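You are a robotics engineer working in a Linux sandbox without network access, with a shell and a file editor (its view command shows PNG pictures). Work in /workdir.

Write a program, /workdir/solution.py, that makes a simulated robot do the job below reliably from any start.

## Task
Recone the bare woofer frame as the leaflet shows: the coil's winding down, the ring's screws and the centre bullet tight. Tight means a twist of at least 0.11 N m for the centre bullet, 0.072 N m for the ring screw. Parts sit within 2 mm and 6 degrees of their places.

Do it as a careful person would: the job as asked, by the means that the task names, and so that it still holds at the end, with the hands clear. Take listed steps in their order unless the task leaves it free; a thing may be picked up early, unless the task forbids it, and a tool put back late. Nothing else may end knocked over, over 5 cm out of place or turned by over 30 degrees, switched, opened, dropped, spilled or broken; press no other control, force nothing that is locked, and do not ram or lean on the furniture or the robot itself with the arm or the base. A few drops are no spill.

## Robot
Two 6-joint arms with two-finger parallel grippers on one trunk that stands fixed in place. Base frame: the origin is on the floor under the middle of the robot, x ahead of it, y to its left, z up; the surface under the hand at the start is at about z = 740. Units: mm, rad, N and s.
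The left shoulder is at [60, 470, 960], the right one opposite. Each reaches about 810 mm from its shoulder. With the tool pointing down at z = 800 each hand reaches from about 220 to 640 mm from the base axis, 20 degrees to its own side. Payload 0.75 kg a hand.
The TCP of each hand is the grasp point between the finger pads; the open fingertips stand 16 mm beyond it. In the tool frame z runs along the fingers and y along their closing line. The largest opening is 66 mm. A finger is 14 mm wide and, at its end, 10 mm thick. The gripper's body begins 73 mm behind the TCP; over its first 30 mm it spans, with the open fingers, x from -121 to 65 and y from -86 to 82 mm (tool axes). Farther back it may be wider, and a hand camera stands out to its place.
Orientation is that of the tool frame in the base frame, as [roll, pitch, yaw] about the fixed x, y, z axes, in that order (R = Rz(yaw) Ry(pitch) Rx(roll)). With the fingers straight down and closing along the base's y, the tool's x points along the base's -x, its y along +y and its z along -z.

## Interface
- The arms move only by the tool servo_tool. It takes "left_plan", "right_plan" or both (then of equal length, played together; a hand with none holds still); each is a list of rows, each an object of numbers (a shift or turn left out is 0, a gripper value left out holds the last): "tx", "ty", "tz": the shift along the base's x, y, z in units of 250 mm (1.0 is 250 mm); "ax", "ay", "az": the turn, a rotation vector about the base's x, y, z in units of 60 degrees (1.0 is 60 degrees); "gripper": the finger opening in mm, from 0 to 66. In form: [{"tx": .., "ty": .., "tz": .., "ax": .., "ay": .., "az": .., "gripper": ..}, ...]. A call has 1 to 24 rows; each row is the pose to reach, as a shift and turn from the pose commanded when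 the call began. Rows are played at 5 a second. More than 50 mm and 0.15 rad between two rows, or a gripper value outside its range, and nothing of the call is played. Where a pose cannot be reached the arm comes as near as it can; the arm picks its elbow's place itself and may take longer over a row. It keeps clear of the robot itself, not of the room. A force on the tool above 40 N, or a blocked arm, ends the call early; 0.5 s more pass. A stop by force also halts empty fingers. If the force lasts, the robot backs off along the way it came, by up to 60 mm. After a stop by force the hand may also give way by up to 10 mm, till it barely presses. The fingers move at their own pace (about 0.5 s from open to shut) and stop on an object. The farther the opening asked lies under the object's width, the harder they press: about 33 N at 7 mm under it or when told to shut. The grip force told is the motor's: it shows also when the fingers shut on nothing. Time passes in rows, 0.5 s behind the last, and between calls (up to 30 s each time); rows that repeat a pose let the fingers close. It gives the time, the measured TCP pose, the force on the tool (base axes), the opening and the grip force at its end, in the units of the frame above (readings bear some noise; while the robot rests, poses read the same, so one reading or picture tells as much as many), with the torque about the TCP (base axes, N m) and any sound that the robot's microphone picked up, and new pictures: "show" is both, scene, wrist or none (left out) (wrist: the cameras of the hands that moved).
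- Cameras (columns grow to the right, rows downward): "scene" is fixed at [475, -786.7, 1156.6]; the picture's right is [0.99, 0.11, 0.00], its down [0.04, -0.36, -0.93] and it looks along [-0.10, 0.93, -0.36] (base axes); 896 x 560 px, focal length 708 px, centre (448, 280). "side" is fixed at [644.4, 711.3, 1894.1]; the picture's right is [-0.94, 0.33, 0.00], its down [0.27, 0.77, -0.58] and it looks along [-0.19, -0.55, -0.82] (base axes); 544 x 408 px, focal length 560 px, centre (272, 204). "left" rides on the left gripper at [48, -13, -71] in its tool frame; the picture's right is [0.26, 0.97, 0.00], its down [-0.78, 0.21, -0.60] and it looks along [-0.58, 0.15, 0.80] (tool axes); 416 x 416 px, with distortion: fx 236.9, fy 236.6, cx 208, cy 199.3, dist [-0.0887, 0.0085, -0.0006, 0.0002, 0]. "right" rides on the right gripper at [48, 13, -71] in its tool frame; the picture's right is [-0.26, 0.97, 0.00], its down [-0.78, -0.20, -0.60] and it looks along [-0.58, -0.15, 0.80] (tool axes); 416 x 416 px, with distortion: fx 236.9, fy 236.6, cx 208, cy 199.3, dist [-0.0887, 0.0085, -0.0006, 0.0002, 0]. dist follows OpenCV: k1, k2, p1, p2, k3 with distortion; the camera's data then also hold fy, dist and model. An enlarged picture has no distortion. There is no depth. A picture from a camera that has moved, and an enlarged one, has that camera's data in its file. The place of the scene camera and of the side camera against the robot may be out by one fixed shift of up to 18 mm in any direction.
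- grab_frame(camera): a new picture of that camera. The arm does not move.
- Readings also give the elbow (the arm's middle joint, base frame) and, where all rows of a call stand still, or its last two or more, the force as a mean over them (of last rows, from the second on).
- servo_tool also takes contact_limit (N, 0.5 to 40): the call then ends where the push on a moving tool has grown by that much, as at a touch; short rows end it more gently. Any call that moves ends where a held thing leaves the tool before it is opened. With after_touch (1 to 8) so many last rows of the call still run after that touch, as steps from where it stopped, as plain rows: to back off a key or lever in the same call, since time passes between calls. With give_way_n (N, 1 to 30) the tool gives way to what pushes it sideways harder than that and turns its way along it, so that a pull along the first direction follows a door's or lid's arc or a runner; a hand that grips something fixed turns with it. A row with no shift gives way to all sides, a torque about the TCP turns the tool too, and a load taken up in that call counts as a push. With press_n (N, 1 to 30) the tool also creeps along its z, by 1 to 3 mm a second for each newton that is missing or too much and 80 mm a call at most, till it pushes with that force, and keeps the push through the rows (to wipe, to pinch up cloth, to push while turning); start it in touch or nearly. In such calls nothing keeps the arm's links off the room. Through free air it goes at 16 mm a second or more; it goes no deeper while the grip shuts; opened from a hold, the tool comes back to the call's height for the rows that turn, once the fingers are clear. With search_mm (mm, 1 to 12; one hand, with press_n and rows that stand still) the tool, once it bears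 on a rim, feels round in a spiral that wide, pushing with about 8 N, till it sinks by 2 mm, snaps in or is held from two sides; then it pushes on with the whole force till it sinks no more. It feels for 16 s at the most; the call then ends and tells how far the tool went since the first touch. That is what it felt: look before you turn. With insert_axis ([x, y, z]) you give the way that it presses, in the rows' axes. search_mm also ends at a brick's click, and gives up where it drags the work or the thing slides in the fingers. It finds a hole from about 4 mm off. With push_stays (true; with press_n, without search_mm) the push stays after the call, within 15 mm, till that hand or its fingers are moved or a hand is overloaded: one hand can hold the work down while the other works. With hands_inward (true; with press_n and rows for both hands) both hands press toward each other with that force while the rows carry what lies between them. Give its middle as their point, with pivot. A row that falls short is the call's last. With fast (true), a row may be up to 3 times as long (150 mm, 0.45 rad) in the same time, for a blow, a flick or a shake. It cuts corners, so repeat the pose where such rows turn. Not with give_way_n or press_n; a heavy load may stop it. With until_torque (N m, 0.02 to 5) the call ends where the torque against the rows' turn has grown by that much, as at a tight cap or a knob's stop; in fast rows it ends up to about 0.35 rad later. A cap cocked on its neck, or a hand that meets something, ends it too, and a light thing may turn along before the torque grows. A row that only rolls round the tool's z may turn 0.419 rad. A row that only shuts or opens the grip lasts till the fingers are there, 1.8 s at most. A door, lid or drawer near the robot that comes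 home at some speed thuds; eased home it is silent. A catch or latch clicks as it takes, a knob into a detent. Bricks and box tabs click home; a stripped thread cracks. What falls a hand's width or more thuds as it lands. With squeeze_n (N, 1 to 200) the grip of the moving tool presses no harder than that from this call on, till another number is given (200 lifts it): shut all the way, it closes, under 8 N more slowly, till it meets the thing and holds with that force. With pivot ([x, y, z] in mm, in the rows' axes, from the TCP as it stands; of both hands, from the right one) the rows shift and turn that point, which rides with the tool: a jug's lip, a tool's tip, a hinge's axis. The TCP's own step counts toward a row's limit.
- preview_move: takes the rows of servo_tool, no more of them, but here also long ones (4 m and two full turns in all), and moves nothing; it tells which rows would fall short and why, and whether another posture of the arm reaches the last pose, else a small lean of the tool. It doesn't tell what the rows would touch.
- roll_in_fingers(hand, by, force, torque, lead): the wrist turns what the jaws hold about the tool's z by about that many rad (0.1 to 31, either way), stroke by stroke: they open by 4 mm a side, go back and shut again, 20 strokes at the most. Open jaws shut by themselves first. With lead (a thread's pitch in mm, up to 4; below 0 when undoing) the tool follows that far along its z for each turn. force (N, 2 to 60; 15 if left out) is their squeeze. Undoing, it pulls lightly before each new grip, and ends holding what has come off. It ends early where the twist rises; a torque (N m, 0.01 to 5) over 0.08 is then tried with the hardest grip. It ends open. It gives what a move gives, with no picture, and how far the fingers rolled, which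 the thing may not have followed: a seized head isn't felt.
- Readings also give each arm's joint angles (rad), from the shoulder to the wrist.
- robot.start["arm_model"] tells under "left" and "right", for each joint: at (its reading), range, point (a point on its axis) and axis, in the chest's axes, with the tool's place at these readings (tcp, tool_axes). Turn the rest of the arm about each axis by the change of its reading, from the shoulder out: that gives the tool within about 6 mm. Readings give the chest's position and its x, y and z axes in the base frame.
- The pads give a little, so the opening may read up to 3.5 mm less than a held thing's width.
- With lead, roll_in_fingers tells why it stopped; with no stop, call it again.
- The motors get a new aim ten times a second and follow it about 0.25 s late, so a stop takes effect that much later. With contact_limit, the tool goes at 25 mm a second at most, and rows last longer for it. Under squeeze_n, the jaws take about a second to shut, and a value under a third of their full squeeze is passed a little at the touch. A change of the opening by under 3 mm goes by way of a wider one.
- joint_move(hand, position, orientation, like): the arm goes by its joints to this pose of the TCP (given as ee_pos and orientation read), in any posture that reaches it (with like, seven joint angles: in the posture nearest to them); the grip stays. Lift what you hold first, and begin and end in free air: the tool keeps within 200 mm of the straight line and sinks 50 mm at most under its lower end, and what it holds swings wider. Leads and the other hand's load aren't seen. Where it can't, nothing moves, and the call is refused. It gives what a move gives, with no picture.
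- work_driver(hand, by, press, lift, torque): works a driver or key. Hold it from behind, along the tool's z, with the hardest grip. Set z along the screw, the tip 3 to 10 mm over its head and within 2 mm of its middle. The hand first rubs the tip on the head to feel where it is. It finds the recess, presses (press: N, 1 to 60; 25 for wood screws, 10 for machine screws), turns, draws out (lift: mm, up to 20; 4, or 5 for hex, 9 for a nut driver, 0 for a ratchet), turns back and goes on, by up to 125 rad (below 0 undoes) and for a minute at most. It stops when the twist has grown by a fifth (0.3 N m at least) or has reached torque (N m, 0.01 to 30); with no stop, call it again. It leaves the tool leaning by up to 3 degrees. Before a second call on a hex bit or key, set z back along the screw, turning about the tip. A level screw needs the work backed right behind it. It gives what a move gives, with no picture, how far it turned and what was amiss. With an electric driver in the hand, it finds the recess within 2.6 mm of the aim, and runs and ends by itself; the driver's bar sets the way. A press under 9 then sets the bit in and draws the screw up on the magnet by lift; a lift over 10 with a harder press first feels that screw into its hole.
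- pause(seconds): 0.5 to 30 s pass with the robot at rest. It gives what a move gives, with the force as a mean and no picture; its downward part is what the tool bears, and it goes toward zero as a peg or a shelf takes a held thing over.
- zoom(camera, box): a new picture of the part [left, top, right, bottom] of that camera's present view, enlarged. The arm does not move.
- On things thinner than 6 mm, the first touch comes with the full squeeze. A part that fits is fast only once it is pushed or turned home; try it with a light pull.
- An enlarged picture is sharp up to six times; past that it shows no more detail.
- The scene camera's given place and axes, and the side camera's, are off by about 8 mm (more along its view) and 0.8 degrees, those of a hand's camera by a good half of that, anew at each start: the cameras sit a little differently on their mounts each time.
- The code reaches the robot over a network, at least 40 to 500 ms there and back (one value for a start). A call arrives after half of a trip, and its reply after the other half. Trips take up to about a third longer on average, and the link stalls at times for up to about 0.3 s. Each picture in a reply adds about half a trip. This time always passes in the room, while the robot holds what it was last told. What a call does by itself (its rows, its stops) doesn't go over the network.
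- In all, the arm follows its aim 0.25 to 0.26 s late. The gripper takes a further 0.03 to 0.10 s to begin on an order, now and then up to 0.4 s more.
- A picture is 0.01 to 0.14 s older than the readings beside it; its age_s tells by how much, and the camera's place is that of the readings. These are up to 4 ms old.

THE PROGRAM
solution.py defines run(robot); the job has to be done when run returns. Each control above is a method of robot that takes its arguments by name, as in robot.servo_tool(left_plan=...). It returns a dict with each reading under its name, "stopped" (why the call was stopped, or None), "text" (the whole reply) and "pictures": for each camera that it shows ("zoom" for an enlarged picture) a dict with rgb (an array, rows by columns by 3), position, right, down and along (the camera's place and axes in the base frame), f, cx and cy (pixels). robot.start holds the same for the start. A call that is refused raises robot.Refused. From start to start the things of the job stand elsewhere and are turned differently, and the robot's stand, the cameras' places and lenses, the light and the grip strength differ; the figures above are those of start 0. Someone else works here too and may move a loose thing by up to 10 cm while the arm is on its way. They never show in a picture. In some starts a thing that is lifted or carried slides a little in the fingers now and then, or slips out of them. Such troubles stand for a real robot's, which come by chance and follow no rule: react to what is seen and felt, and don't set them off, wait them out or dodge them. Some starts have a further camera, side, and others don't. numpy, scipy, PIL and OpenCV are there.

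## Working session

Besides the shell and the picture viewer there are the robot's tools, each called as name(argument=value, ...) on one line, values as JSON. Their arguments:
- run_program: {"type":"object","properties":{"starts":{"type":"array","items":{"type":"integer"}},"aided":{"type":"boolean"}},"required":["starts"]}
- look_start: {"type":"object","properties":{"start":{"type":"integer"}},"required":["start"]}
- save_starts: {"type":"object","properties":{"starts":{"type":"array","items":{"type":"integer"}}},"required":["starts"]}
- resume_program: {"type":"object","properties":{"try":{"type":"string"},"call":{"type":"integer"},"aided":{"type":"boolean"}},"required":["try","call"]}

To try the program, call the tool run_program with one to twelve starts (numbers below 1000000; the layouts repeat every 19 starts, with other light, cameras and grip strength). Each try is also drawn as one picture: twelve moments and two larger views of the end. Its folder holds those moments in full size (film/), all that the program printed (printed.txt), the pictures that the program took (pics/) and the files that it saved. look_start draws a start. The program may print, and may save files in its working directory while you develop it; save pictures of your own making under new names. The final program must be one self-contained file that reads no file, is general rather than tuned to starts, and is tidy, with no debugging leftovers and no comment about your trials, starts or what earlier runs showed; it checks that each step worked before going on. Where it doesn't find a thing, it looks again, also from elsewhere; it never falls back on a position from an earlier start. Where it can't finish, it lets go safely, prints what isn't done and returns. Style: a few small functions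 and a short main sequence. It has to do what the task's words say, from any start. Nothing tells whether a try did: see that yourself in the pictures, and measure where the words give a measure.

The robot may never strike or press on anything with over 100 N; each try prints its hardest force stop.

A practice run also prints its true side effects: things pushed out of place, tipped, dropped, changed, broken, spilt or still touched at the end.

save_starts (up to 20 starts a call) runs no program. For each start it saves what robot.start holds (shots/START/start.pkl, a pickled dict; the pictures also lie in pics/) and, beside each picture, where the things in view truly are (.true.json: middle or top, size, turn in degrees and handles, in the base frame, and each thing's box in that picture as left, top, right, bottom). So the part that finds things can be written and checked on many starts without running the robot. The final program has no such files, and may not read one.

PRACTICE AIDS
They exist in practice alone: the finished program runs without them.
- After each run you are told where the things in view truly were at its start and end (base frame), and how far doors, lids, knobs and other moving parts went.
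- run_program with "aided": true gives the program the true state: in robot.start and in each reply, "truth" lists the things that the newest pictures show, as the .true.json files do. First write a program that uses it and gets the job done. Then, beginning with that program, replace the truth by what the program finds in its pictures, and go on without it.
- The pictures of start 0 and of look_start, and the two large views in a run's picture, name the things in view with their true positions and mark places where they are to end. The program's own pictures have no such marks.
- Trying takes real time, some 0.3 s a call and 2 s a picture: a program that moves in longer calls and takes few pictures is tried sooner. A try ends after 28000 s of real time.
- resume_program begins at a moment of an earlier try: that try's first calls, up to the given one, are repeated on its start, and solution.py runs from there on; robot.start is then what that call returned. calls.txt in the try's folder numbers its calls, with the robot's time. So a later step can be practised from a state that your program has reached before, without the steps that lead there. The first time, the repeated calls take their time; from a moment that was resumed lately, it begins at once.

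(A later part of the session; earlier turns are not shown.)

```bash
cd /workdir; mkdir -p v; python3 -c "
import pickle,json,glob
import numpy as np
from PIL import Image
for s in range(19):
    d=pickle.load(open(f'shots/{s}/start.pkl','rb'))
    print('---',s,list(d['pictures']),d['pictures']['scene']['position'],d['pictures']['scene']['along'],d['pictures']['scene']['f'],d['left_ee_pos'],d['right_ee_pos'],d['chest position'])
    th={}
    for f in glob.glob(f'shots/{s}/pics/*.true.json'):
        for t in json.load(open(f))['things']:
            th[(t['name'],tuple(t['centre']))]=t
    for k in sorted(th):
        t=th[k]; print('   ',t['name'][:30],t['centre'],t.get('size'),t.get('yaw'),t.get('tilt'),t.get('foot_top_z'),t.get('now'),t.get('axis'))
"
```

```text
--- 0 ['scene', 'right', 'left', 'side'] [ 475.  -786.7 1156.6] [-0.1047  0.9266 -0.3612] 707.9 [328.5, 131.3, 1055.7] [310.3, -170.8, 1098.8] [0.3, -0.2, 960.0]
    bare woofer frame [360.0, -36.0, 776.0] [149.0, 149.0, 72.0] -84.0 0 [740.0, 812.0] None None
    centre bullet [605.0, -184.0, 777.0] [23.0, 23.0, 74.0] -32.0 0 [740.0, 814.0] None None
    clamp ring [356.0, -215.0, 744.0] [150.0, 150.0, 8.0] -88.0 0 [740.0, 748.0] None None
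    cross screwdriver [550.0, -334.0, 841.0] [32.0, 28.0, 190.0] -90.0 1 [746.0, 936.0] None None
    electric cross screwdriver [549.0, -247.0, 899.0] [42.0, 42.0, 134.0] -90.0 0 [832.0, 966.0] None None
    electric cross screwdriver sha [550.0, -247.0, 795.0] None None None None -0.0 [-0.01, 0.0, 1.0]
    paper cone [497.0, 289.0, 754.0] [123.0, 123.0, 28.0] -97.0 0 [740.0, 768.0] None None
    ring screw [468.0, -250.0, 749.0] [9.0, 9.0, 18.0] -104.0 0 [740.0, 758.0] None None
    ring screw [470.0, -179.0, 749.0] [9.0, 9.0, 18.0] -28.0 0 [740.0, 758.0] None None
    ring screw [472.0, -54.0, 749.0] [9.0, 9.0, 18.0] 24.0 0 [740.0, 758.0] None None
    ring screw [520.0, 70.0, 749.0] [9.0, 9.0, 18.0] -96.0 0 [740.0, 758.0] None None
    spider ring [331.0, 232.0, 754.0] [58.0, 58.0, 8.0] -90.0 0 [750.0, 758.0] None None
    voice coil [370.0, 335.0, 760.0] [29.0, 29.0, 40.0] 162.0 0 [740.0, 780.0] None None
    way bar (green end pushed in:  [544.0, -247.0, 848.0] None None None None 5.0 [-1.0, 0.0, -0.01]
--- 1 ['scene', 'right', 'left', 'side'] [  44.8  840.9 1049.9] [ 0.5242 -0.8279 -0.1994] 769.3 [421.6, 310.3, 1012.0] [342.0, -89.9, 991.7] [-0.1, -0.1, 959.9]
    bare woofer frame [359.0, 81.0, 776.0] [149.0, 149.0, 72.0] -102.0 0 [740.0, 812.0] None None
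    centre bullet [504.0, -91.0, 777.0] [23.0, 23.0, 74.0] -97.0 0 [740.0, 814.0] None None
    clamp ring [392.0, -195.0, 744.0] [150.0, 150.0, 8.0] 4.0 0 [740.0, 748.0] None None
    cross screwdriver [550.0, -234.0, 841.0] [32.0, 28.0, 190.0] -90.0 1 [746.0, 936.0] None None
    electric cross screwdriver [549.0, -148.0, 899.0] [42.0, 42.0, 134.0] -90.0 0 [832.0, 966.0] None None
    electric cross screwdriver sha [550.0, -148.0, 795.0] None None None None -0.0 [-0.01, 0.0, 1.0]
    leaflet [746.0, 225.0, 873.0] [420.0, 193.0, 265.0] -84.0 0 [740.0, 1005.0] None None
    paper cone [495.0, 355.0, 754.0] [123.0, 123.0, 28.0] -139.0 0 [740.0, 768.0] None None
    ring screw [382.0, -83.0, 749.0] [9.0, 9.0, 18.0] 5.0 0 [740.0, 758.0] None None
    ring screw [494.0, 101.0, 749.0] [9.0, 9.0, 18.0] 118.0 0 [740.0, 758.0] None None
    ring screw [560.0, 216.0, 749.0] [9.0, 9.0, 18.0] -150.0 0 [740.0, 758.0] None None
    ring screw [574.0, 85.0, 749.0] [9.0, 9.0, 18.0] -17.0 0 [740.0, 758.0] None None
    spider ring [338.0, 323.0, 754.0] [58.0, 58.0, 8.0] -87.0 0 [750.0, 758.0] None None
    voice coil [403.0, 203.0, 760.0] [29.0, 29.0, 40.0] -100.0 0 [740.0, 780.0] None None
    way bar (green end pushed in:  [544.0, -148.0, 848.0] None None None None 5.0 [-1.0, 0.0, -0.01]
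--- 2 ['scene', 'right', 'left', 'side'] [-169.7 -350.4 1363.4] [ 0.5873  0.5663 -0.5783] 769.3 [357.1, 270.7, 1004.9] [348.2, -65.7, 1023.0] [-0.1, -0.0, 960.1]
    bare woofer frame [371.0, 114.0, 776.0] [149.0, 149.0, 72.0] -177.0 0 [740.0, 812.0] None None
    centre bullet [519.0, 179.0, 777.0] [23.0, 23.0, 74.0] 157.0 0 [740.0, 814.0] None None
    clamp ring [387.0, -117.0, 744.0] [150.0, 150.0, 8.0] -52.0 0 [740.0, 748.0] None None
    cross screwdriver [550.0, -234.0, 841.0] [32.0, 28.0, 190.0] -90.0 1 [746.0, 936.0] None None
    electric cross screwdriver [549.0, -147.0, 899.0] [42.0, 42.0, 134.0] -90.0 0 [832.0, 966.0] None None
    electric cross screwdriver sha [550.0, -147.0, 795.0] None None None None -0.0 [-0.01, 0.0, 1.0]
    paper cone [470.0, 334.0, 758.0] [123.0, 123.0, 28.0] 40.0 13 [725.0, 791.0] None None
    ring screw [295.0, -64.0, 749.0] [9.0, 9.0, 18.0] 105.0 0 [740.0, 758.0] None None
    ring screw [471.0, 210.0, 749.0] [9.0, 9.0, 18.0] -37.0 0 [740.0, 758.0] None None
    ring screw [481.0, -68.0, 749.0] [9.0, 9.0, 18.0] -44.0 0 [740.0, 758.0] None None
    ring screw [491.0, 49.0, 749.0] [9.0, 9.0, 18.0] 20.0 0 [740.0, 758.0] None None
    spider ring [329.0, 324.0, 754.0] [58.0, 58.0, 8.0] -94.0 0 [750.0, 758.0] None None
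    voice coil [504.0, 117.0, 760.0] [29.0, 29.0, 40.0] -15.0 0 [740.0, 780.0] None None
    way bar (green end pushed in:  [544.0, -147.0, 848.0] None None None None 5.0 [-1.0, 0.0, -0.01]
--- 3 ['scene', 'right', 'left', 'side'] [ 109.3  670.  1391.6] [ 0.373  -0.6728 -0.6389] 736.5 [280.6, 73.7, 1062.6] [324.6, -141.9, 1035.1] [0.0, -0.0, 960.0]
    bare woofer frame [395.0, -33.0, 776.0] [149.0, 149.0, 72.0] 97.0 0 [740.0, 812.0] None None
    centre bullet [555.0, 13.0, 777.0] [23.0, 23.0, 74.0] -114.0 0 [740.0, 814.0] None None
    clamp ring [405.0, -257.0, 744.0] [150.0, 150.0, 8.0] -79.0 0 [740.0, 748.0] None None
    cross screwdriver [550.0, -334.0, 841.0] [32.0, 28.0, 190.0] -90.0 1 [746.0, 936.0] None None
    electric cross screwdriver [549.0, -248.0, 899.0] [42.0, 42.0, 134.0] -90.0 0 [832.0, 966.0] None None
    electric cross screwdriver sha [550.0, -248.0, 795.0] None None None None -0.0 [-0.01, 0.0, 1.0]
    paper cone [502.0, 287.0, 754.0] [123.0, 123.0, 28.0] 58.0 0 [740.0, 768.0] None None
    ring screw [329.0, 124.0, 749.0] [9.0, 9.0, 18.0] -111.0 0 [740.0, 758.0] None None
    ring screw [434.0, -302.0, 748.0] [9.0, 9.0, 18.0] 99.0 44 [737.0, 758.0] None None
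    ring screw [502.0, 87.0, 749.0] [9.0, 9.0, 18.0] 119.0 0 [740.0, 758.0] None None
    ring screw [563.0, 138.0, 749.0] [9.0, 9.0, 18.0] 44.0 0 [740.0, 758.0] None None
    spider ring [330.0, 224.0, 754.0] [58.0, 58.0, 8.0] -93.0 0 [750.0, 758.0] None None
    voice coil [346.0, 326.0, 760.0] [29.0, 29.0, 40.0] 85.0 0 [740.0, 780.0] None None
    way bar (green end pushed in:  [544.0, -248.0, 848.0] None None None None 5.0 [-1.0, 0.0, -0.01]
--- 4 ['scene', 'right', 'left', 'side'] [ 775.6 -497.9 1393.1] [-0.4383  0.605  -0.6648] 625.1 [322.9, 144.7, 1050.1] [338.0, -103.3, 993.9] [-0.1, -0.0, 960.1]
    bare woofer frame [412.0, 29.0, 776.0] [149.0, 149.0, 72.0] -86.0 0 [740.0, 812.0] None None
    centre bullet [591.0, 89.0, 777.0] [23.0, 23.0, 74.0] 45.0 0 [740.0, 814.0] None None
    clamp ring [446.0, -176.0, 744.0] [150.0, 150.0, 8.0] -85.0 0 [740.0, 748.0] None None
    cross screwdriver [600.0, -284.0, 841.0] [32.0, 28.0, 190.0] -90.0 1 [746.0, 936.0] None None
    electric cross screwdriver [599.0, -198.0, 899.0] [42.0, 42.0, 134.0] -90.0 0 [832.0, 966.0] None None
    electric cross screwdriver sha [600.0, -198.0, 795.0] None None None None -0.0 [-0.01, 0.0, 1.0]
    paper cone [569.0, 221.0, 759.0] [123.0, 123.0, 28.0] -20.0 16 [726.0, 792.0] None None
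    ring screw [362.0, -79.0, 749.0] [9.0, 9.0, 18.0] 10.0 0 [740.0, 758.0] None None
    ring screw [424.0, 189.0, 749.0] [9.0, 9.0, 18.0] -112.0 0 [740.0, 758.0] None None
    ring screw [475.0, -80.0, 749.0] [9.0, 9.0, 18.0] 157.0 0 [740.0, 758.0] None None
    ring screw [518.0, 8.0, 749.0] [9.0, 9.0, 18.0] 101.0 0 [740.0, 758.0] None None
    spider ring [388.0, 285.0, 754.0] [58.0, 58.0, 8.0] -99.0 0 [750.0, 758.0] None None
    voice coil [373.0, 170.0, 760.0] [29.0, 29.0, 40.0] -99.0 0 [740.0, 780.0] None None
    way bar (green end pushed in:  [594.0, -198.0, 848.0] None None None None 5.0 [-1.0, 0.0, -0.01]
--- 5 ['scene', 'right', 'left', 'side'] [ 228.7 -639.  1413.9] [ 0.169   0.7134 -0.68  ] 698.6 [321.4, 149.3, 1009.6] [323.9, -143.3, 1039.4] [-0.1, 0.1, 959.8]
    bare woofer frame [373.0, 53.0, 776.0] [149.0, 149.0, 72.0] -94.0 0 [740.0, 812.0] None None
    centre bullet [570.0, 113.0, 777.0] [23.0, 23.0, 74.0] -121.0 0 [740.0, 814.0] None None
    clamp ring [377.0, -219.0, 744.0] [150.0, 150.0, 8.0] -133.0 0 [740.0, 748.0] None None
    cross screwdriver [550.0, -284.0, 841.0] [32.0, 28.0, 190.0] -90.0 1 [746.0, 936.0] None None
    electric cross screwdriver [549.0, -198.0, 899.0] [42.0, 42.0, 134.0] -90.0 0 [832.0, 966.0] None None
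    electric cross screwdriver sha [550.0, -198.0, 795.0] None None None None -0.0 [-0.01, 0.0, 1.0]
    paper cone [475.0, 230.0, 762.0] [123.0, 123.0, 28.0] -90.0 0 [748.0, 776.0] None None
    ring screw [314.0, -57.0, 749.0] [9.0, 9.0, 18.0] -1.0 0 [740.0, 758.0] None None
    ring screw [462.0, -52.0, 749.0] [9.0, 9.0, 18.0] 172.0 0 [740.0, 758.0] None None
    ring screw [483.0, -17.0, 749.0] [9.0, 9.0, 18.0] 89.0 0 [740.0, 758.0] None None
    ring screw [558.0, 57.0, 749.0] [9.0, 9.0, 18.0] 14.0 0 [740.0, 758.0] None None
    spider ring [333.0, 283.0, 754.0] [58.0, 58.0, 8.0] -95.0 0 [750.0, 758.0] None None
    voice coil [492.0, 117.0, 760.0] [29.0, 29.0, 40.0] 159.0 0 [740.0, 780.0] None None
    way bar (green end pushed in:  [544.0, -198.0, 848.0] None None None None 5.0 [-1.0, 0.0, -0.01]
--- 6 ['scene', 'right', 'left', 'side'] [ 661.8  493.2 1371.9] [-0.3594 -0.6752 -0.6442] 688.6 [350.3, 50.1, 970.4] [376.2, -331.0, 1007.3] [-0.1, -0.1, 960.0]
    bare woofer frame [415.0, -112.0, 776.0] [149.0, 149.0, 72.0] -92.0 0 [740.0, 812.0] None None
    centre bullet [550.0, -53.0, 777.0] [23.0, 23.0, 74.0] 63.0 0 [740.0, 814.0] None None
    clamp ring [371.0, -304.0, 744.0] [150.0, 150.0, 8.0] -77.0 0 [740.0, 748.0] None None
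    cross screwdriver [550.0, -434.0, 841.0] [32.0, 28.0, 190.0] -90.0 1 [746.0, 936.0] None None
    electric cross screwdriver [549.0, -348.0, 899.0] [42.0, 42.0, 134.0] -90.0 0 [832.0, 966.0] None None
    electric cross screwdriver sha [550.0, -348.0, 795.0] None None None None -0.0 [-0.01, 0.0, 1.0]
    leaflet [763.0, -44.0, 873.0] [420.0, 193.0, 265.0] -85.0 0 [740.0, 1005.0] None None
    paper cone [520.0, 119.0, 755.0] [123.0, 123.0, 28.0] 146.0 4 [736.0, 775.0] None None
    ring screw [282.0, -98.0, 749.0] [9.0, 9.0, 18.0] -39.0 0 [740.0, 758.0] None None
    ring screw [547.0, -91.0, 749.0] [9.0, 9.0, 18.0] 139.0 0 [740.0, 758.0] None None
    ring screw [579.0, -105.0, 749.0] [9.0, 9.0, 18.0] 92.0 0 [740.0, 758.0] None None
    ring screw [609.0, -137.0, 749.0] [9.0, 9.0, 18.0] -2.0 0 [740.0, 758.0] None None
    scrap tray [420.0, -690.0, 754.0] [130.0, 100.0, 28.0] -90.0 0 [740.0, 768.0] None None
    spider ring [335.0, 130.0, 754.0] [58.0, 58.0, 8.0] -90.0 0 [750.0, 758.0] None None
    voice coil [342.0, 29.0, 760.0] [29.0, 29.0, 40.0] -29.0 0 [740.0, 780.0] None None
    way bar (green end pushed in:  [544.0, -348.0, 848.0] None None None None 5.0 [-1.0, 0.0, -0.01]
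--- 7 ['scene', 'right', 'left', 'side'] [ 324.6  739.7 1175.3] [ 0.0324 -0.9233 -0.3828] 700.1 [374.0, 187.5, 999.1] [331.7, -123.9, 997.7] [0.1, -0.0, 959.9]
    bare woofer frame [351.0, -48.0, 776.0] [149.0, 149.0, 72.0] 91.0 0 [740.0, 812.0] None None
    centre bullet [480.0, -94.0, 777.0] [23.0, 23.0, 74.0] 9.0 0 [740.0, 814.0] None None
    clamp ring [401.0, -321.0, 744.0] [150.0, 150.0, 8.0] -98.0 0 [740.0, 748.0] None None
    cross screwdriver [550.0, -334.0, 841.0] [32.0, 28.0, 190.0] -90.0 1 [746.0, 936.0] None None
    electric cross screwdriver [549.0, -248.0, 899.0] [42.0, 42.0, 134.0] -90.0 0 [832.0, 966.0] None None
    electric cross screwdriver sha [550.0, -248.0, 795.0] None None None None -0.0 [-0.01, 0.0, 1.0]
    paper cone [475.0, 180.0, 762.0] [123.0, 123.0, 28.0] -90.0 0 [748.0, 776.0] None None
    ring screw [294.0, 117.0, 749.0] [9.0, 9.0, 18.0] -154.0 0 [740.0, 758.0] None None
    ring screw [358.0, -189.0, 749.0] [9.0, 9.0, 18.0] -5.0 0 [740.0, 758.0] None None
    ring screw [381.0, 98.0, 749.0] [9.0, 9.0, 18.0] -101.0 0 [740.0, 758.0] None None
    ring screw [567.0, 175.0, 749.0] [9.0, 9.0, 18.0] -47.0 0 [740.0, 758.0] None None
    spider ring [335.0, 230.0, 754.0] [58.0, 58.0, 8.0] -90.0 0 [750.0, 758.0] None None
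    voice coil [491.0, 69.0, 760.0] [29.0, 29.0, 40.0] -23.0 0 [740.0, 780.0] None None
    way bar (green end pushed in:  [544.0, -248.0, 848.0] None None None None 5.0 [-1.0, 0.0, -0.01]
--- 8 ['scene', 'right', 'left', 'side'] [-5.0000e-01 -8.2680e+02  1.2687e+03] [ 0.3379  0.8058 -0.4863] 769.3 [289.7, 17.1, 1048.5] [334.2, -251.2, 1075.4] [-0.0, -0.1, 959.9]
    bare woofer frame [365.0, -76.0, 776.0] [149.0, 149.0, 72.0] 85.0 0 [740.0, 812.0] None None
    centre bullet [573.0, -128.0, 777.0] [23.0, 23.0, 74.0] 90.0 0 [740.0, 814.0] None None
    clamp ring [385.0, -320.0, 744.0] [150.0, 150.0, 8.0] -90.0 0 [740.0, 748.0] None None
    cross screwdriver [550.0, -434.0, 841.0] [32.0, 28.0, 190.0] -90.0 1 [746.0, 936.0] None None
    electric cross screwdriver [549.0, -347.0, 899.0] [42.0, 42.0, 134.0] -90.0 0 [832.0, 966.0] None None
    electric cross screwdriver sha [550.0, -347.0, 795.0] None None None None -0.0 [-0.01, 0.0, 1.0]
    paper cone [517.0, 114.0, 758.0] [123.0, 123.0, 28.0] -146.0 13 [730.0, 785.0] None None
    ring screw [297.0, 43.0, 749.0] [9.0, 9.0, 18.0] 61.0 0 [740.0, 758.0] None None
    ring screw [359.0, -207.0, 749.0] [9.0, 9.0, 18.0] -61.0 0 [740.0, 758.0] None None
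    ring screw [426.0, -426.0, 749.0] [9.0, 9.0, 18.0] -48.0 0 [740.0, 758.0] None None
    ring screw [477.0, -270.0, 749.0] [9.0, 9.0, 18.0] 46.0 0 [740.0, 758.0] None None
    spider ring [335.0, 130.0, 754.0] [58.0, 58.0, 8.0] -90.0 0 [750.0, 758.0] None None
    voice coil [535.0, -64.0, 760.0] [29.0, 29.0, 40.0] 160.0 0 [740.0, 780.0] None None
    way bar (green end pushed in:  [544.0, -347.0, 848.0] None None None None 5.0 [-1.0, 0.0, -0.01]
--- 9 ['scene', 'right', 'left', 'side'] [ 439.3  824.1 1111.6] [-0.0987 -0.9567 -0.2737] 742.2 [337.0, 109.3, 1040.3] [322.5, -146.6, 1016.3] [-0.0, -0.0, 960.1]
    bare woofer frame [368.0, -18.0, 776.0] [149.0, 149.0, 72.0] -90.0 0 [740.0, 812.0] None None
    centre bullet [528.0, 41.0, 777.0] [23.0, 23.0, 74.0] -85.0 0 [740.0, 814.0] None None
    clamp ring [394.0, -254.0, 744.0] [150.0, 150.0, 8.0] -91.0 0 [740.0, 748.0] None None
    cross screwdriver [550.0, -334.0, 841.0] [32.0, 28.0, 190.0] -90.0 1 [746.0, 936.0] None None
    electric cross screwdriver [549.0, -248.0, 899.0] [42.0, 42.0, 134.0] -90.0 0 [832.0, 966.0] None None
    electric cross screwdriver sha [550.0, -248.0, 795.0] None None None None -0.0 [-0.01, 0.0, 1.0]
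    paper cone [475.0, 180.0, 762.0] [123.0, 123.0, 28.0] -90.0 0 [748.0, 776.0] None None
    ring screw [332.0, -132.0, 749.0] [9.0, 9.0, 18.0] -76.0 0 [740.0, 758.0] None None
    ring screw [376.0, -120.0, 749.0] [9.0, 9.0, 18.0] 37.0 0 [740.0, 758.0] None None
    ring screw [491.0, 75.0, 749.0] [9.0, 9.0, 18.0] 162.0 0 [740.0, 758.0] None None
    ring screw [596.0, 230.0, 749.0] [9.0, 9.0, 18.0] -158.0 0 [740.0, 758.0] None None
    spider ring [335.0, 230.0, 754.0] [58.0, 58.0, 8.0] -91.0 0 [750.0, 758.0] None None
    voice coil [324.0, 117.0, 760.0] [29.0, 29.0, 40.0] 84.0 0 [740.0, 780.0] None None
    way bar (green end pushed in:  [544.0, -248.0, 848.0] None None None None 5.0 [-1.0, 0.0, -0.01]
--- 10 ['scene', 'right', 'left', 'side'] [ 113.4 -654.5 1129.2] [ 0.3333  0.8824 -0.332 ] 699.2 [263.9, 120.6, 1070.0] [264.9, -118.5, 1074.3] [0.1, 0.0, 960.2]
    bare woofer frame [377.0, 22.0, 776.0] [149.0, 149.0, 72.0] -87.0 0 [740.0, 812.0] None None
    centre bullet [517.0, 156.0, 777.0] [23.0, 23.0, 74.0] 169.0 0 [740.0, 814.0] None None
    clamp ring [361.0, -159.0, 744.0] [150.0, 150.0, 8.0] -95.0 0 [740.0, 748.0] None None
    cross screwdriver [550.0, -284.0, 841.0] [32.0, 28.0, 190.0] -90.0 1 [746.0, 936.0] None None
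    electric cross screwdriver [549.0, -198.0, 899.0] [42.0, 42.0, 134.0] -90.0 0 [832.0, 966.0] None None
    electric cross screwdriver sha [550.0, -198.0, 795.0] None None None None -0.0 [-0.01, 0.0, 1.0]
    paper cone [464.0, 281.0, 758.0] [123.0, 123.0, 28.0] -126.0 14 [724.0, 792.0] None None
    ring screw [421.0, -244.0, 749.0] [9.0, 9.0, 18.0] -151.0 0 [740.0, 758.0] None None
    ring screw [455.0, 150.0, 749.0] [9.0, 9.0, 18.0] 104.0 0 [740.0, 758.0] None None
    ring screw [472.0, -127.0, 749.0] [9.0, 9.0, 18.0] 177.0 0 [740.0, 758.0] None None
    ring screw [479.0, -69.0, 749.0] [9.0, 9.0, 18.0] -163.0 0 [740.0, 758.0] None None
    spider ring [335.0, 280.0, 754.0] [58.0, 58.0, 8.0] -90.0 0 [750.0, 758.0] None None
    voice coil [316.0, 398.0, 760.0] [29.0, 29.0, 40.0] 11.0 0 [740.0, 780.0] None None
    way bar (green end pushed in:  [544.0, -198.0, 848.0] None None None None 5.0 [-1.0, 0.0, -0.01]
--- 11 ['scene', 'right', 'left', 'side'] [ 257.7  687.2 1437.2] [ 0.1121 -0.6959 -0.7093] 730.8 [365.5, 204.1, 1029.2] [327.2, -135.4, 1022.7] [-0.1, 0.1, 959.9]
    bare woofer frame [343.0, 54.0, 776.0] [149.0, 149.0, 72.0] 180.0 0 [740.0, 812.0] None None
    centre bullet [490.0, 83.0, 777.0] [23.0, 23.0, 74.0] -170.0 0 [740.0, 814.0] None None
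    clamp ring [320.0, -139.0, 744.0] [150.0, 150.0, 8.0] -78.0 0 [740.0, 748.0] None None
    cross screwdriver [500.0, -284.0, 841.0] [32.0, 28.0, 190.0] -90.0 1 [746.0, 936.0] None None
    electric cross screwdriver [499.0, -198.0, 899.0] [42.0, 42.0, 134.0] -90.0 0 [832.0, 966.0] None None
    electric cross screwdriver sha [500.0, -198.0, 795.0] None None None None -0.0 [-0.01, 0.0, 1.0]
    leaflet [692.0, 25.0, 873.0] [420.0, 193.0, 265.0] -98.0 0 [740.0, 1005.0] None None
    paper cone [432.0, 289.0, 755.0] [123.0, 123.0, 28.0] -172.0 4 [736.0, 774.0] None None
    ring screw [300.0, -242.0, 749.0] [9.0, 9.0, 18.0] -24.0 0 [740.0, 758.0] None None
    ring screw [446.0, 66.0, 749.0] [9.0, 9.0, 18.0] 107.0 0 [740.0, 758.0] None None
    ring screw [487.0, 193.0, 749.0] [9.0, 9.0, 18.0] 75.0 0 [740.0, 758.0] None None
    ring screw [538.0, -5.0, 749.0] [9.0, 9.0, 18.0] -108.0 0 [740.0, 758.0] None None
    spider ring [281.0, 273.0, 754.0] [58.0, 58.0, 8.0] -90.0 0 [750.0, 758.0] None None
    voice coil [418.0, 180.0, 760.0] [29.0, 29.0, 40.0] 100.0 0 [740.0, 780.0] None None
    way bar (green end pushed in:  [494.0, -198.0, 848.0] None None None None 5.0 [-1.0, 0.0, -0.01]
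--- 12 ['scene', 'right', 'left', 'side'] [ 221.5 -830.8 1076.4] [ 0.121   0.9548 -0.2715] 687.1 [282.5, 64.5, 1056.9] [433.8, -341.6, 1009.8] [-0.0, -0.0, 959.8]
    bare woofer frame [331.0, -43.0, 776.0] [149.0, 149.0, 72.0] -84.0 0 [740.0, 812.0] None None
    centre bullet [518.0, 81.0, 777.0] [23.0, 23.0, 74.0] 123.0 0 [740.0, 814.0] None None
    clamp ring [316.0, -282.0, 744.0] [150.0, 150.0, 8.0] -72.0 0 [740.0, 748.0] None None
    cross screwdriver [500.0, -384.0, 841.0] [32.0, 28.0, 190.0] -90.0 1 [746.0, 936.0] None None
    electric cross screwdriver [499.0, -298.0, 899.0] [42.0, 42.0, 134.0] -90.0 0 [832.0, 966.0] None None
    electric cross screwdriver sha [500.0, -298.0, 795.0] None None None None -0.0 [-0.01, 0.0, 1.0]
    glue bottle [800.0, -430.0, 827.0] [66.0, 42.0, 175.0] -90.0 0 [740.0, 915.0] None None
    paper cone [449.0, 235.0, 754.0] [123.0, 123.0, 28.0] 170.0 0 [740.0, 768.0] None None
    ring screw [333.0, -282.0, 749.0] [9.0, 9.0, 18.0] -59.0 0 [740.0, 758.0] None None
    ring screw [432.0, -295.0, 749.0] [9.0, 9.0, 18.0] -141.0 0 [740.0, 758.0] None None
    ring screw [436.0, -61.0, 749.0] [9.0, 9.0, 18.0] -100.0 0 [740.0, 758.0] None None
    ring screw [495.0, -33.0, 749.0] [9.0, 9.0, 18.0] 142.0 0 [740.0, 758.0] None None
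    scrap tray [370.0, -640.0, 754.0] [130.0, 100.0, 28.0] -90.0 0 [740.0, 768.0] None None
    spider ring [289.0, 179.0, 754.0] [58.0, 58.0, 8.0] -83.0 0 [750.0, 758.0] None None
    voice coil [515.0, 28.0, 760.0] [29.0, 29.0, 40.0] 142.0 0 [740.0, 780.0] None None
    way bar (green end pushed in:  [494.0, -298.0, 848.0] None None None None 5.0 [-1.0, 0.0, -0.01]
--- 13 ['scene', 'right', 'left', 'side'] [ 324.6  684.6 1398.9] [ 0.0669 -0.7402 -0.669 ] 769.3 [345.4, 78.5, 1017.0] [428.1, -249.5, 1008.6] [-0.0, 0.1, 960.0]
    bare woofer frame [385.0, -21.0, 776.0] [149.0, 149.0, 72.0] 176.0 0 [740.0, 812.0] None None
    centre bullet [620.0, 26.0, 777.0] [23.0, 23.0, 74.0] -109.0 0 [740.0, 814.0] None None
    clamp ring [347.0, -225.0, 744.0] [150.0, 150.0, 8.0] -92.0 0 [740.0, 748.0] None None
    cross screwdriver [550.0, -334.0, 841.0] [32.0, 28.0, 190.0] -90.0 1 [746.0, 936.0] None None
    electric cross screwdriver [549.0, -248.0, 899.0] [42.0, 42.0, 134.0] -90.0 0 [832.0, 966.0] None None
    electric cross screwdriver sha [550.0, -248.0, 795.0] None None None None -0.0 [-0.01, 0.0, 1.0]
    paper cone [487.0, 230.0, 758.0] [123.0, 123.0, 28.0] 47.0 14 [724.0, 792.0] None None
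    ring screw [313.0, -125.0, 749.0] [9.0, 9.0, 18.0] -25.0 0 [740.0, 758.0] None None
    ring screw [445.0, -221.0, 749.0] [9.0, 9.0, 18.0] 169.0 0 [740.0, 758.0] None None
    ring screw [587.0, -164.0, 749.0] [9.0, 9.0, 18.0] -161.0 0 [740.0, 758.0] None None
    ring screw [617.0, 97.0, 749.0] [9.0, 9.0, 18.0] -43.0 0 [740.0, 758.0] None None
    scrap tray [420.0, -590.0, 754.0] [130.0, 100.0, 28.0] -90.0 0 [740.0, 768.0] None None
    spider ring [339.0, 224.0, 754.0] [58.0, 58.0, 8.0] -90.0 0 [750.0, 758.0] None None
    voice coil [347.0, 102.0, 760.0] [29.0, 29.0, 40.0] 55.0 0 [740.0, 780.0] None None
    way bar (green end pushed in:  [544.0, -248.0, 848.0] None None None None 5.0 [-1.0, 0.0, -0.01]
--- 14 ['scene', 'right', 'left', 'side'] [ 779.1 -409.8 1494.2] [-0.4809  0.5247 -0.7025] 718.9 [275.6, 90.7, 1088.5] [324.6, -142.1, 1013.5] [0.1, 0.0, 960.1]
    bare woofer frame [366.0, -10.0, 776.0] [149.0, 149.0, 72.0] -4.0 0 [740.0, 812.0] None None
    centre bullet [520.0, 57.0, 777.0] [23.0, 23.0, 74.0] -82.0 0 [740.0, 814.0] None None
    clamp ring [387.0, -211.0, 744.0] [150.0, 150.0, 8.0] -76.0 0 [740.0, 748.0] None None
    cross screwdriver [550.0, -334.0, 841.0] [32.0, 28.0, 190.0] -90.0 1 [746.0, 936.0] None None
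    electric cross screwdriver [549.0, -248.0, 899.0] [42.0, 42.0, 134.0] -90.0 0 [832.0, 966.0] None None
    electric cross screwdriver sha [550.0, -248.0, 795.0] None None None None -0.0 [-0.01, 0.0, 1.0]
    paper cone [498.0, 230.0, 758.0] [123.0, 123.0, 28.0] -73.0 13 [725.0, 790.0] None None
    ring screw [312.0, -189.0, 748.0] [9.0, 9.0, 18.0] -112.0 44 [738.0, 757.0] None None
    ring screw [349.0, -216.0, 749.0] [9.0, 9.0, 18.0] 72.0 0 [740.0, 758.0] None None
    ring screw [407.0, 103.0, 749.0] [9.0, 9.0, 18.0] 118.0 0 [740.0, 758.0] None None
    ring screw [470.0, 97.0, 749.0] [9.0, 9.0, 18.0] -156.0 0 [740.0, 758.0] None None
    spider ring [327.0, 226.0, 754.0] [58.0, 58.0, 8.0] -90.0 0 [750.0, 758.0] None None
    voice coil [325.0, 119.0, 760.0] [29.0, 29.0, 40.0] -123.0 0 [740.0, 780.0] None None
    way bar (green end pushed in:  [544.0, -248.0, 848.0] None None None None 5.0 [-1.0, 0.0, -0.01]
--- 15 ['scene', 'right', 'left', 'side'] [ 216.3 -581.  1320. ] [ 0.1758  0.7843 -0.595 ] 733.2 [362.2, 208.8, 1005.7] [344.7, -80.6, 993.0] [-0.0, -0.1, 960.1]
    bare woofer frame [356.0, 131.0, 776.0] [149.0, 149.0, 72.0] 8.0 0 [740.0, 812.0] None None
    centre bullet [475.0, 172.0, 777.0] [23.0, 23.0, 74.0] 99.0 0 [740.0, 814.0] None None
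    clamp ring [383.0, -134.0, 744.0] [150.0, 150.0, 8.0] -87.0 0 [740.0, 748.0] None None
    cross screwdriver [550.0, -234.0, 841.0] [32.0, 28.0, 190.0] -90.0 1 [746.0, 936.0] None None
    electric cross screwdriver [549.0, -148.0, 899.0] [42.0, 42.0, 134.0] -90.0 0 [832.0, 966.0] None None
    electric cross screwdriver sha [550.0, -148.0, 795.0] None None None None -0.0 [-0.01, 0.0, 1.0]
    leaflet [726.0, 243.0, 873.0] [420.0, 193.0, 265.0] -84.0 0 [740.0, 1005.0] None None
    paper cone [483.0, 368.0, 754.0] [123.0, 123.0, 28.0] -124.0 0 [740.0, 768.0] None None
    ring screw [394.0, -7.0, 749.0] [9.0, 9.0, 18.0] -123.0 0 [740.0, 758.0] None None
    ring screw [484.0, -106.0, 749.0] [9.0, 9.0, 18.0] 164.0 0 [740.0, 758.0] None None
    ring screw [501.0, 117.0, 749.0] [9.0, 9.0, 18.0] -172.0 0 [740.0, 758.0] None None
    ring screw [584.0, 84.0, 749.0] [9.0, 9.0, 18.0] -44.0 0 [740.0, 758.0] None None
    spider ring [333.0, 327.0, 754.0] [58.0, 58.0, 8.0] -89.0 0 [750.0, 758.0] None None
    voice coil [331.0, 260.0, 760.0] [29.0, 29.0, 40.0] -105.0 0 [740.0, 780.0] None None
    way bar (green end pushed in:  [544.0, -148.0, 848.0] None None None None 5.0 [-1.0, 0.0, -0.01]
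--- 16 ['scene', 'right', 'left', 'side'] [-134.  -381.2 1438. ] [ 0.5244  0.5135 -0.6792] 756.4 [414.0, 268.3, 1004.4] [282.5, -66.0, 1064.0] [-0.0, 0.0, 959.8]
    bare woofer frame [406.0, 19.0, 776.0] [149.0, 149.0, 72.0] -167.0 0 [740.0, 812.0] None None
    centre bullet [551.0, 242.0, 777.0] [23.0, 23.0, 74.0] 157.0 0 [740.0, 814.0] None None
    clamp ring [364.0, -218.0, 744.0] [150.0, 150.0, 8.0] -72.0 0 [740.0, 748.0] None None
    cross screwdriver [550.0, -284.0, 841.0] [32.0, 28.0, 190.0] -90.0 1 [746.0, 936.0] None None
    electric cross screwdriver [549.0, -198.0, 899.0] [42.0, 42.0, 134.0] -90.0 0 [832.0, 966.0] None None
    leaflet [744.0, 41.0, 873.0] [420.0, 193.0, 265.0] -100.0 0 [740.0, 1005.0] None None
    paper cone [453.0, 326.0, 754.0] [123.0, 123.0, 28.0] -93.0 0 [740.0, 768.0] None None
    ring screw [357.0, 171.0, 749.0] [9.0, 9.0, 18.0] -70.0 0 [740.0, 758.0] None None
    ring screw [378.0, -117.0, 749.0] [9.0, 9.0, 18.0] 167.0 0 [740.0, 758.0] None None
    ring screw [475.0, -120.0, 749.0] [9.0, 9.0, 18.0] -15.0 0 [740.0, 758.0] None None
    ring screw [476.0, 135.0, 749.0] [9.0, 9.0, 18.0] -92.0 0 [740.0, 758.0] None None
    spider ring [335.0, 280.0, 754.0] [58.0, 58.0, 8.0] -90.0 0 [750.0, 758.0] None None
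    voice coil [419.0, 226.0, 760.0] [29.0, 29.0, 40.0] -162.0 0 [740.0, 780.0] None None
    way bar (green end pushed in:  [544.0, -198.0, 848.0] None None None None 5.0 [-1.0, 0.0, -0.01]
--- 17 ['scene', 'right', 'left', 'side'] [ 342.4  642.9 1405.8] [ 0.0215 -0.7434 -0.6685] 769.3 [350.7, 51.8, 1026.9] [422.2, -336.6, 1025.0] [0.0, -0.1, 960.1]
    bare woofer frame [403.0, -22.0, 776.0] [149.0, 149.0, 72.0] 4.0 0 [740.0, 812.0] None None
    centre bullet [496.0, -188.0, 777.0] [23.0, 23.0, 74.0] 47.0 0 [740.0, 814.0] None None
    clamp ring [412.0, -326.0, 744.0] [150.0, 150.0, 8.0] 88.0 0 [740.0, 748.0] None None
    cross screwdriver [550.0, -384.0, 841.0] [32.0, 28.0, 190.0] -90.0 1 [746.0, 936.0] None None
    electric cross screwdriver [549.0, -298.0, 899.0] [42.0, 42.0, 134.0] -90.0 0 [832.0, 966.0] None None
    electric cross screwdriver sha [550.0, -298.0, 795.0] None None None None -0.0 [-0.01, 0.0, 1.0]
    paper cone [469.0, 179.0, 758.0] [123.0, 123.0, 28.0] 119.0 14 [725.0, 792.0] None None
    ring screw [285.0, 26.0, 749.0] [9.0, 9.0, 18.0] -18.0 0 [740.0, 758.0] None None
    ring screw [370.0, -184.0, 749.0] [9.0, 9.0, 18.0] -111.0 0 [740.0, 758.0] None None
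    ring screw [406.0, -171.0, 749.0] [9.0, 9.0, 18.0] 11.0 0 [740.0, 758.0] None None
    ring screw [613.0, -105.0, 749.0] [9.0, 9.0, 18.0] 89.0 0 [740.0, 758.0] None None
    scrap tray [420.0, -640.0, 754.0] [130.0, 100.0, 28.0] -90.0 0 [740.0, 768.0] None None
    spider ring [335.0, 180.0, 754.0] [58.0, 58.0, 8.0] -90.0 0 [750.0, 758.0] None None
    voice coil [569.0, -33.0, 760.0] [29.0, 29.0, 40.0] -89.0 0 [740.0, 780.0] None None
    way bar (green end pushed in:  [544.0, -298.0, 848.0] None None None None 5.0 [-1.0, 0.0, -0.01]
--- 18 ['scene', 'right', 'left', 'side'] [ 777.4 -263.8 1572. ] [-0.486   0.3973 -0.7784] 708.4 [371.9, 191.6, 1005.6] [342.4, -90.2, 1034.9] [-0.1, -0.2, 960.0]
    bare woofer frame [359.0, 1.0, 776.0] [149.0, 149.0, 72.0] -8.0 0 [740.0, 812.0] None None
    centre bullet [432.0, 125.0, 777.0] [23.0, 23.0, 74.0] -166.0 0 [740.0, 814.0] None None
    clamp ring [401.0, -202.0, 744.0] [150.0, 150.0, 8.0] 178.0 0 [740.0, 748.0] None None
    cross screwdriver [550.0, -284.0, 841.0] [32.0, 28.0, 190.0] -90.0 1 [746.0, 936.0] None None
    electric cross screwdriver [549.0, -198.0, 899.0] [42.0, 42.0, 134.0] -90.0 0 [832.0, 966.0] None None
    electric cross screwdriver sha [550.0, -198.0, 795.0] None None None None -0.0 [-0.01, 0.0, 1.0]
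    leaflet [726.0, 179.0, 873.0] [420.0, 193.0, 265.0] -88.0 0 [740.0, 1005.0] None None
    paper cone [471.0, 342.0, 754.0] [123.0, 123.0, 28.0] -158.0 0 [740.0, 768.0] None None
    ring screw [308.0, 127.0, 749.0] [9.0, 9.0, 18.0] 90.0 0 [740.0, 758.0] None None
    ring screw [405.0, 162.0, 749.0] [9.0, 9.0, 18.0] 47.0 0 [740.0, 758.0] None None
    ring screw [494.0, -23.0, 749.0] [9.0, 9.0, 18.0] -9.0 0 [740.0, 758.0] None None
    ring screw [511.0, 55.0, 749.0] [9.0, 9.0, 18.0] -39.0 0 [740.0, 758.0] None None
    spider ring [341.0, 283.0, 754.0] [58.0, 58.0, 8.0] -87.0 0 [750.0, 758.0] None None
    voice coil [561.0, 212.0, 760.0] [29.0, 29.0, 40.0] -88.0 0 [740.0, 780.0] None None
    way bar (green end pushed in:  [544.0, -198.0, 848.0] None None None None 5.0 [-1.0, 0.0, -0.01]
```

```bash
cd /workdir; python3 -c "
import pickle
import numpy as np
from PIL import Image
for g in range(4):
    im=Image.new('RGB',(896*2,560*3))
    for i in range(6):
        s=g*6+i
        if s>18: break
        d=pickle.load(open(f'shots/{s}/start.pkl','rb'))
        im.paste(Image.fromarray(d['pictures']['scene']['rgb']),((i%2)*896,(i//2)*560))
    im.save(f'v/scenes{g}.png')
"
```

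```text
(no output)
```

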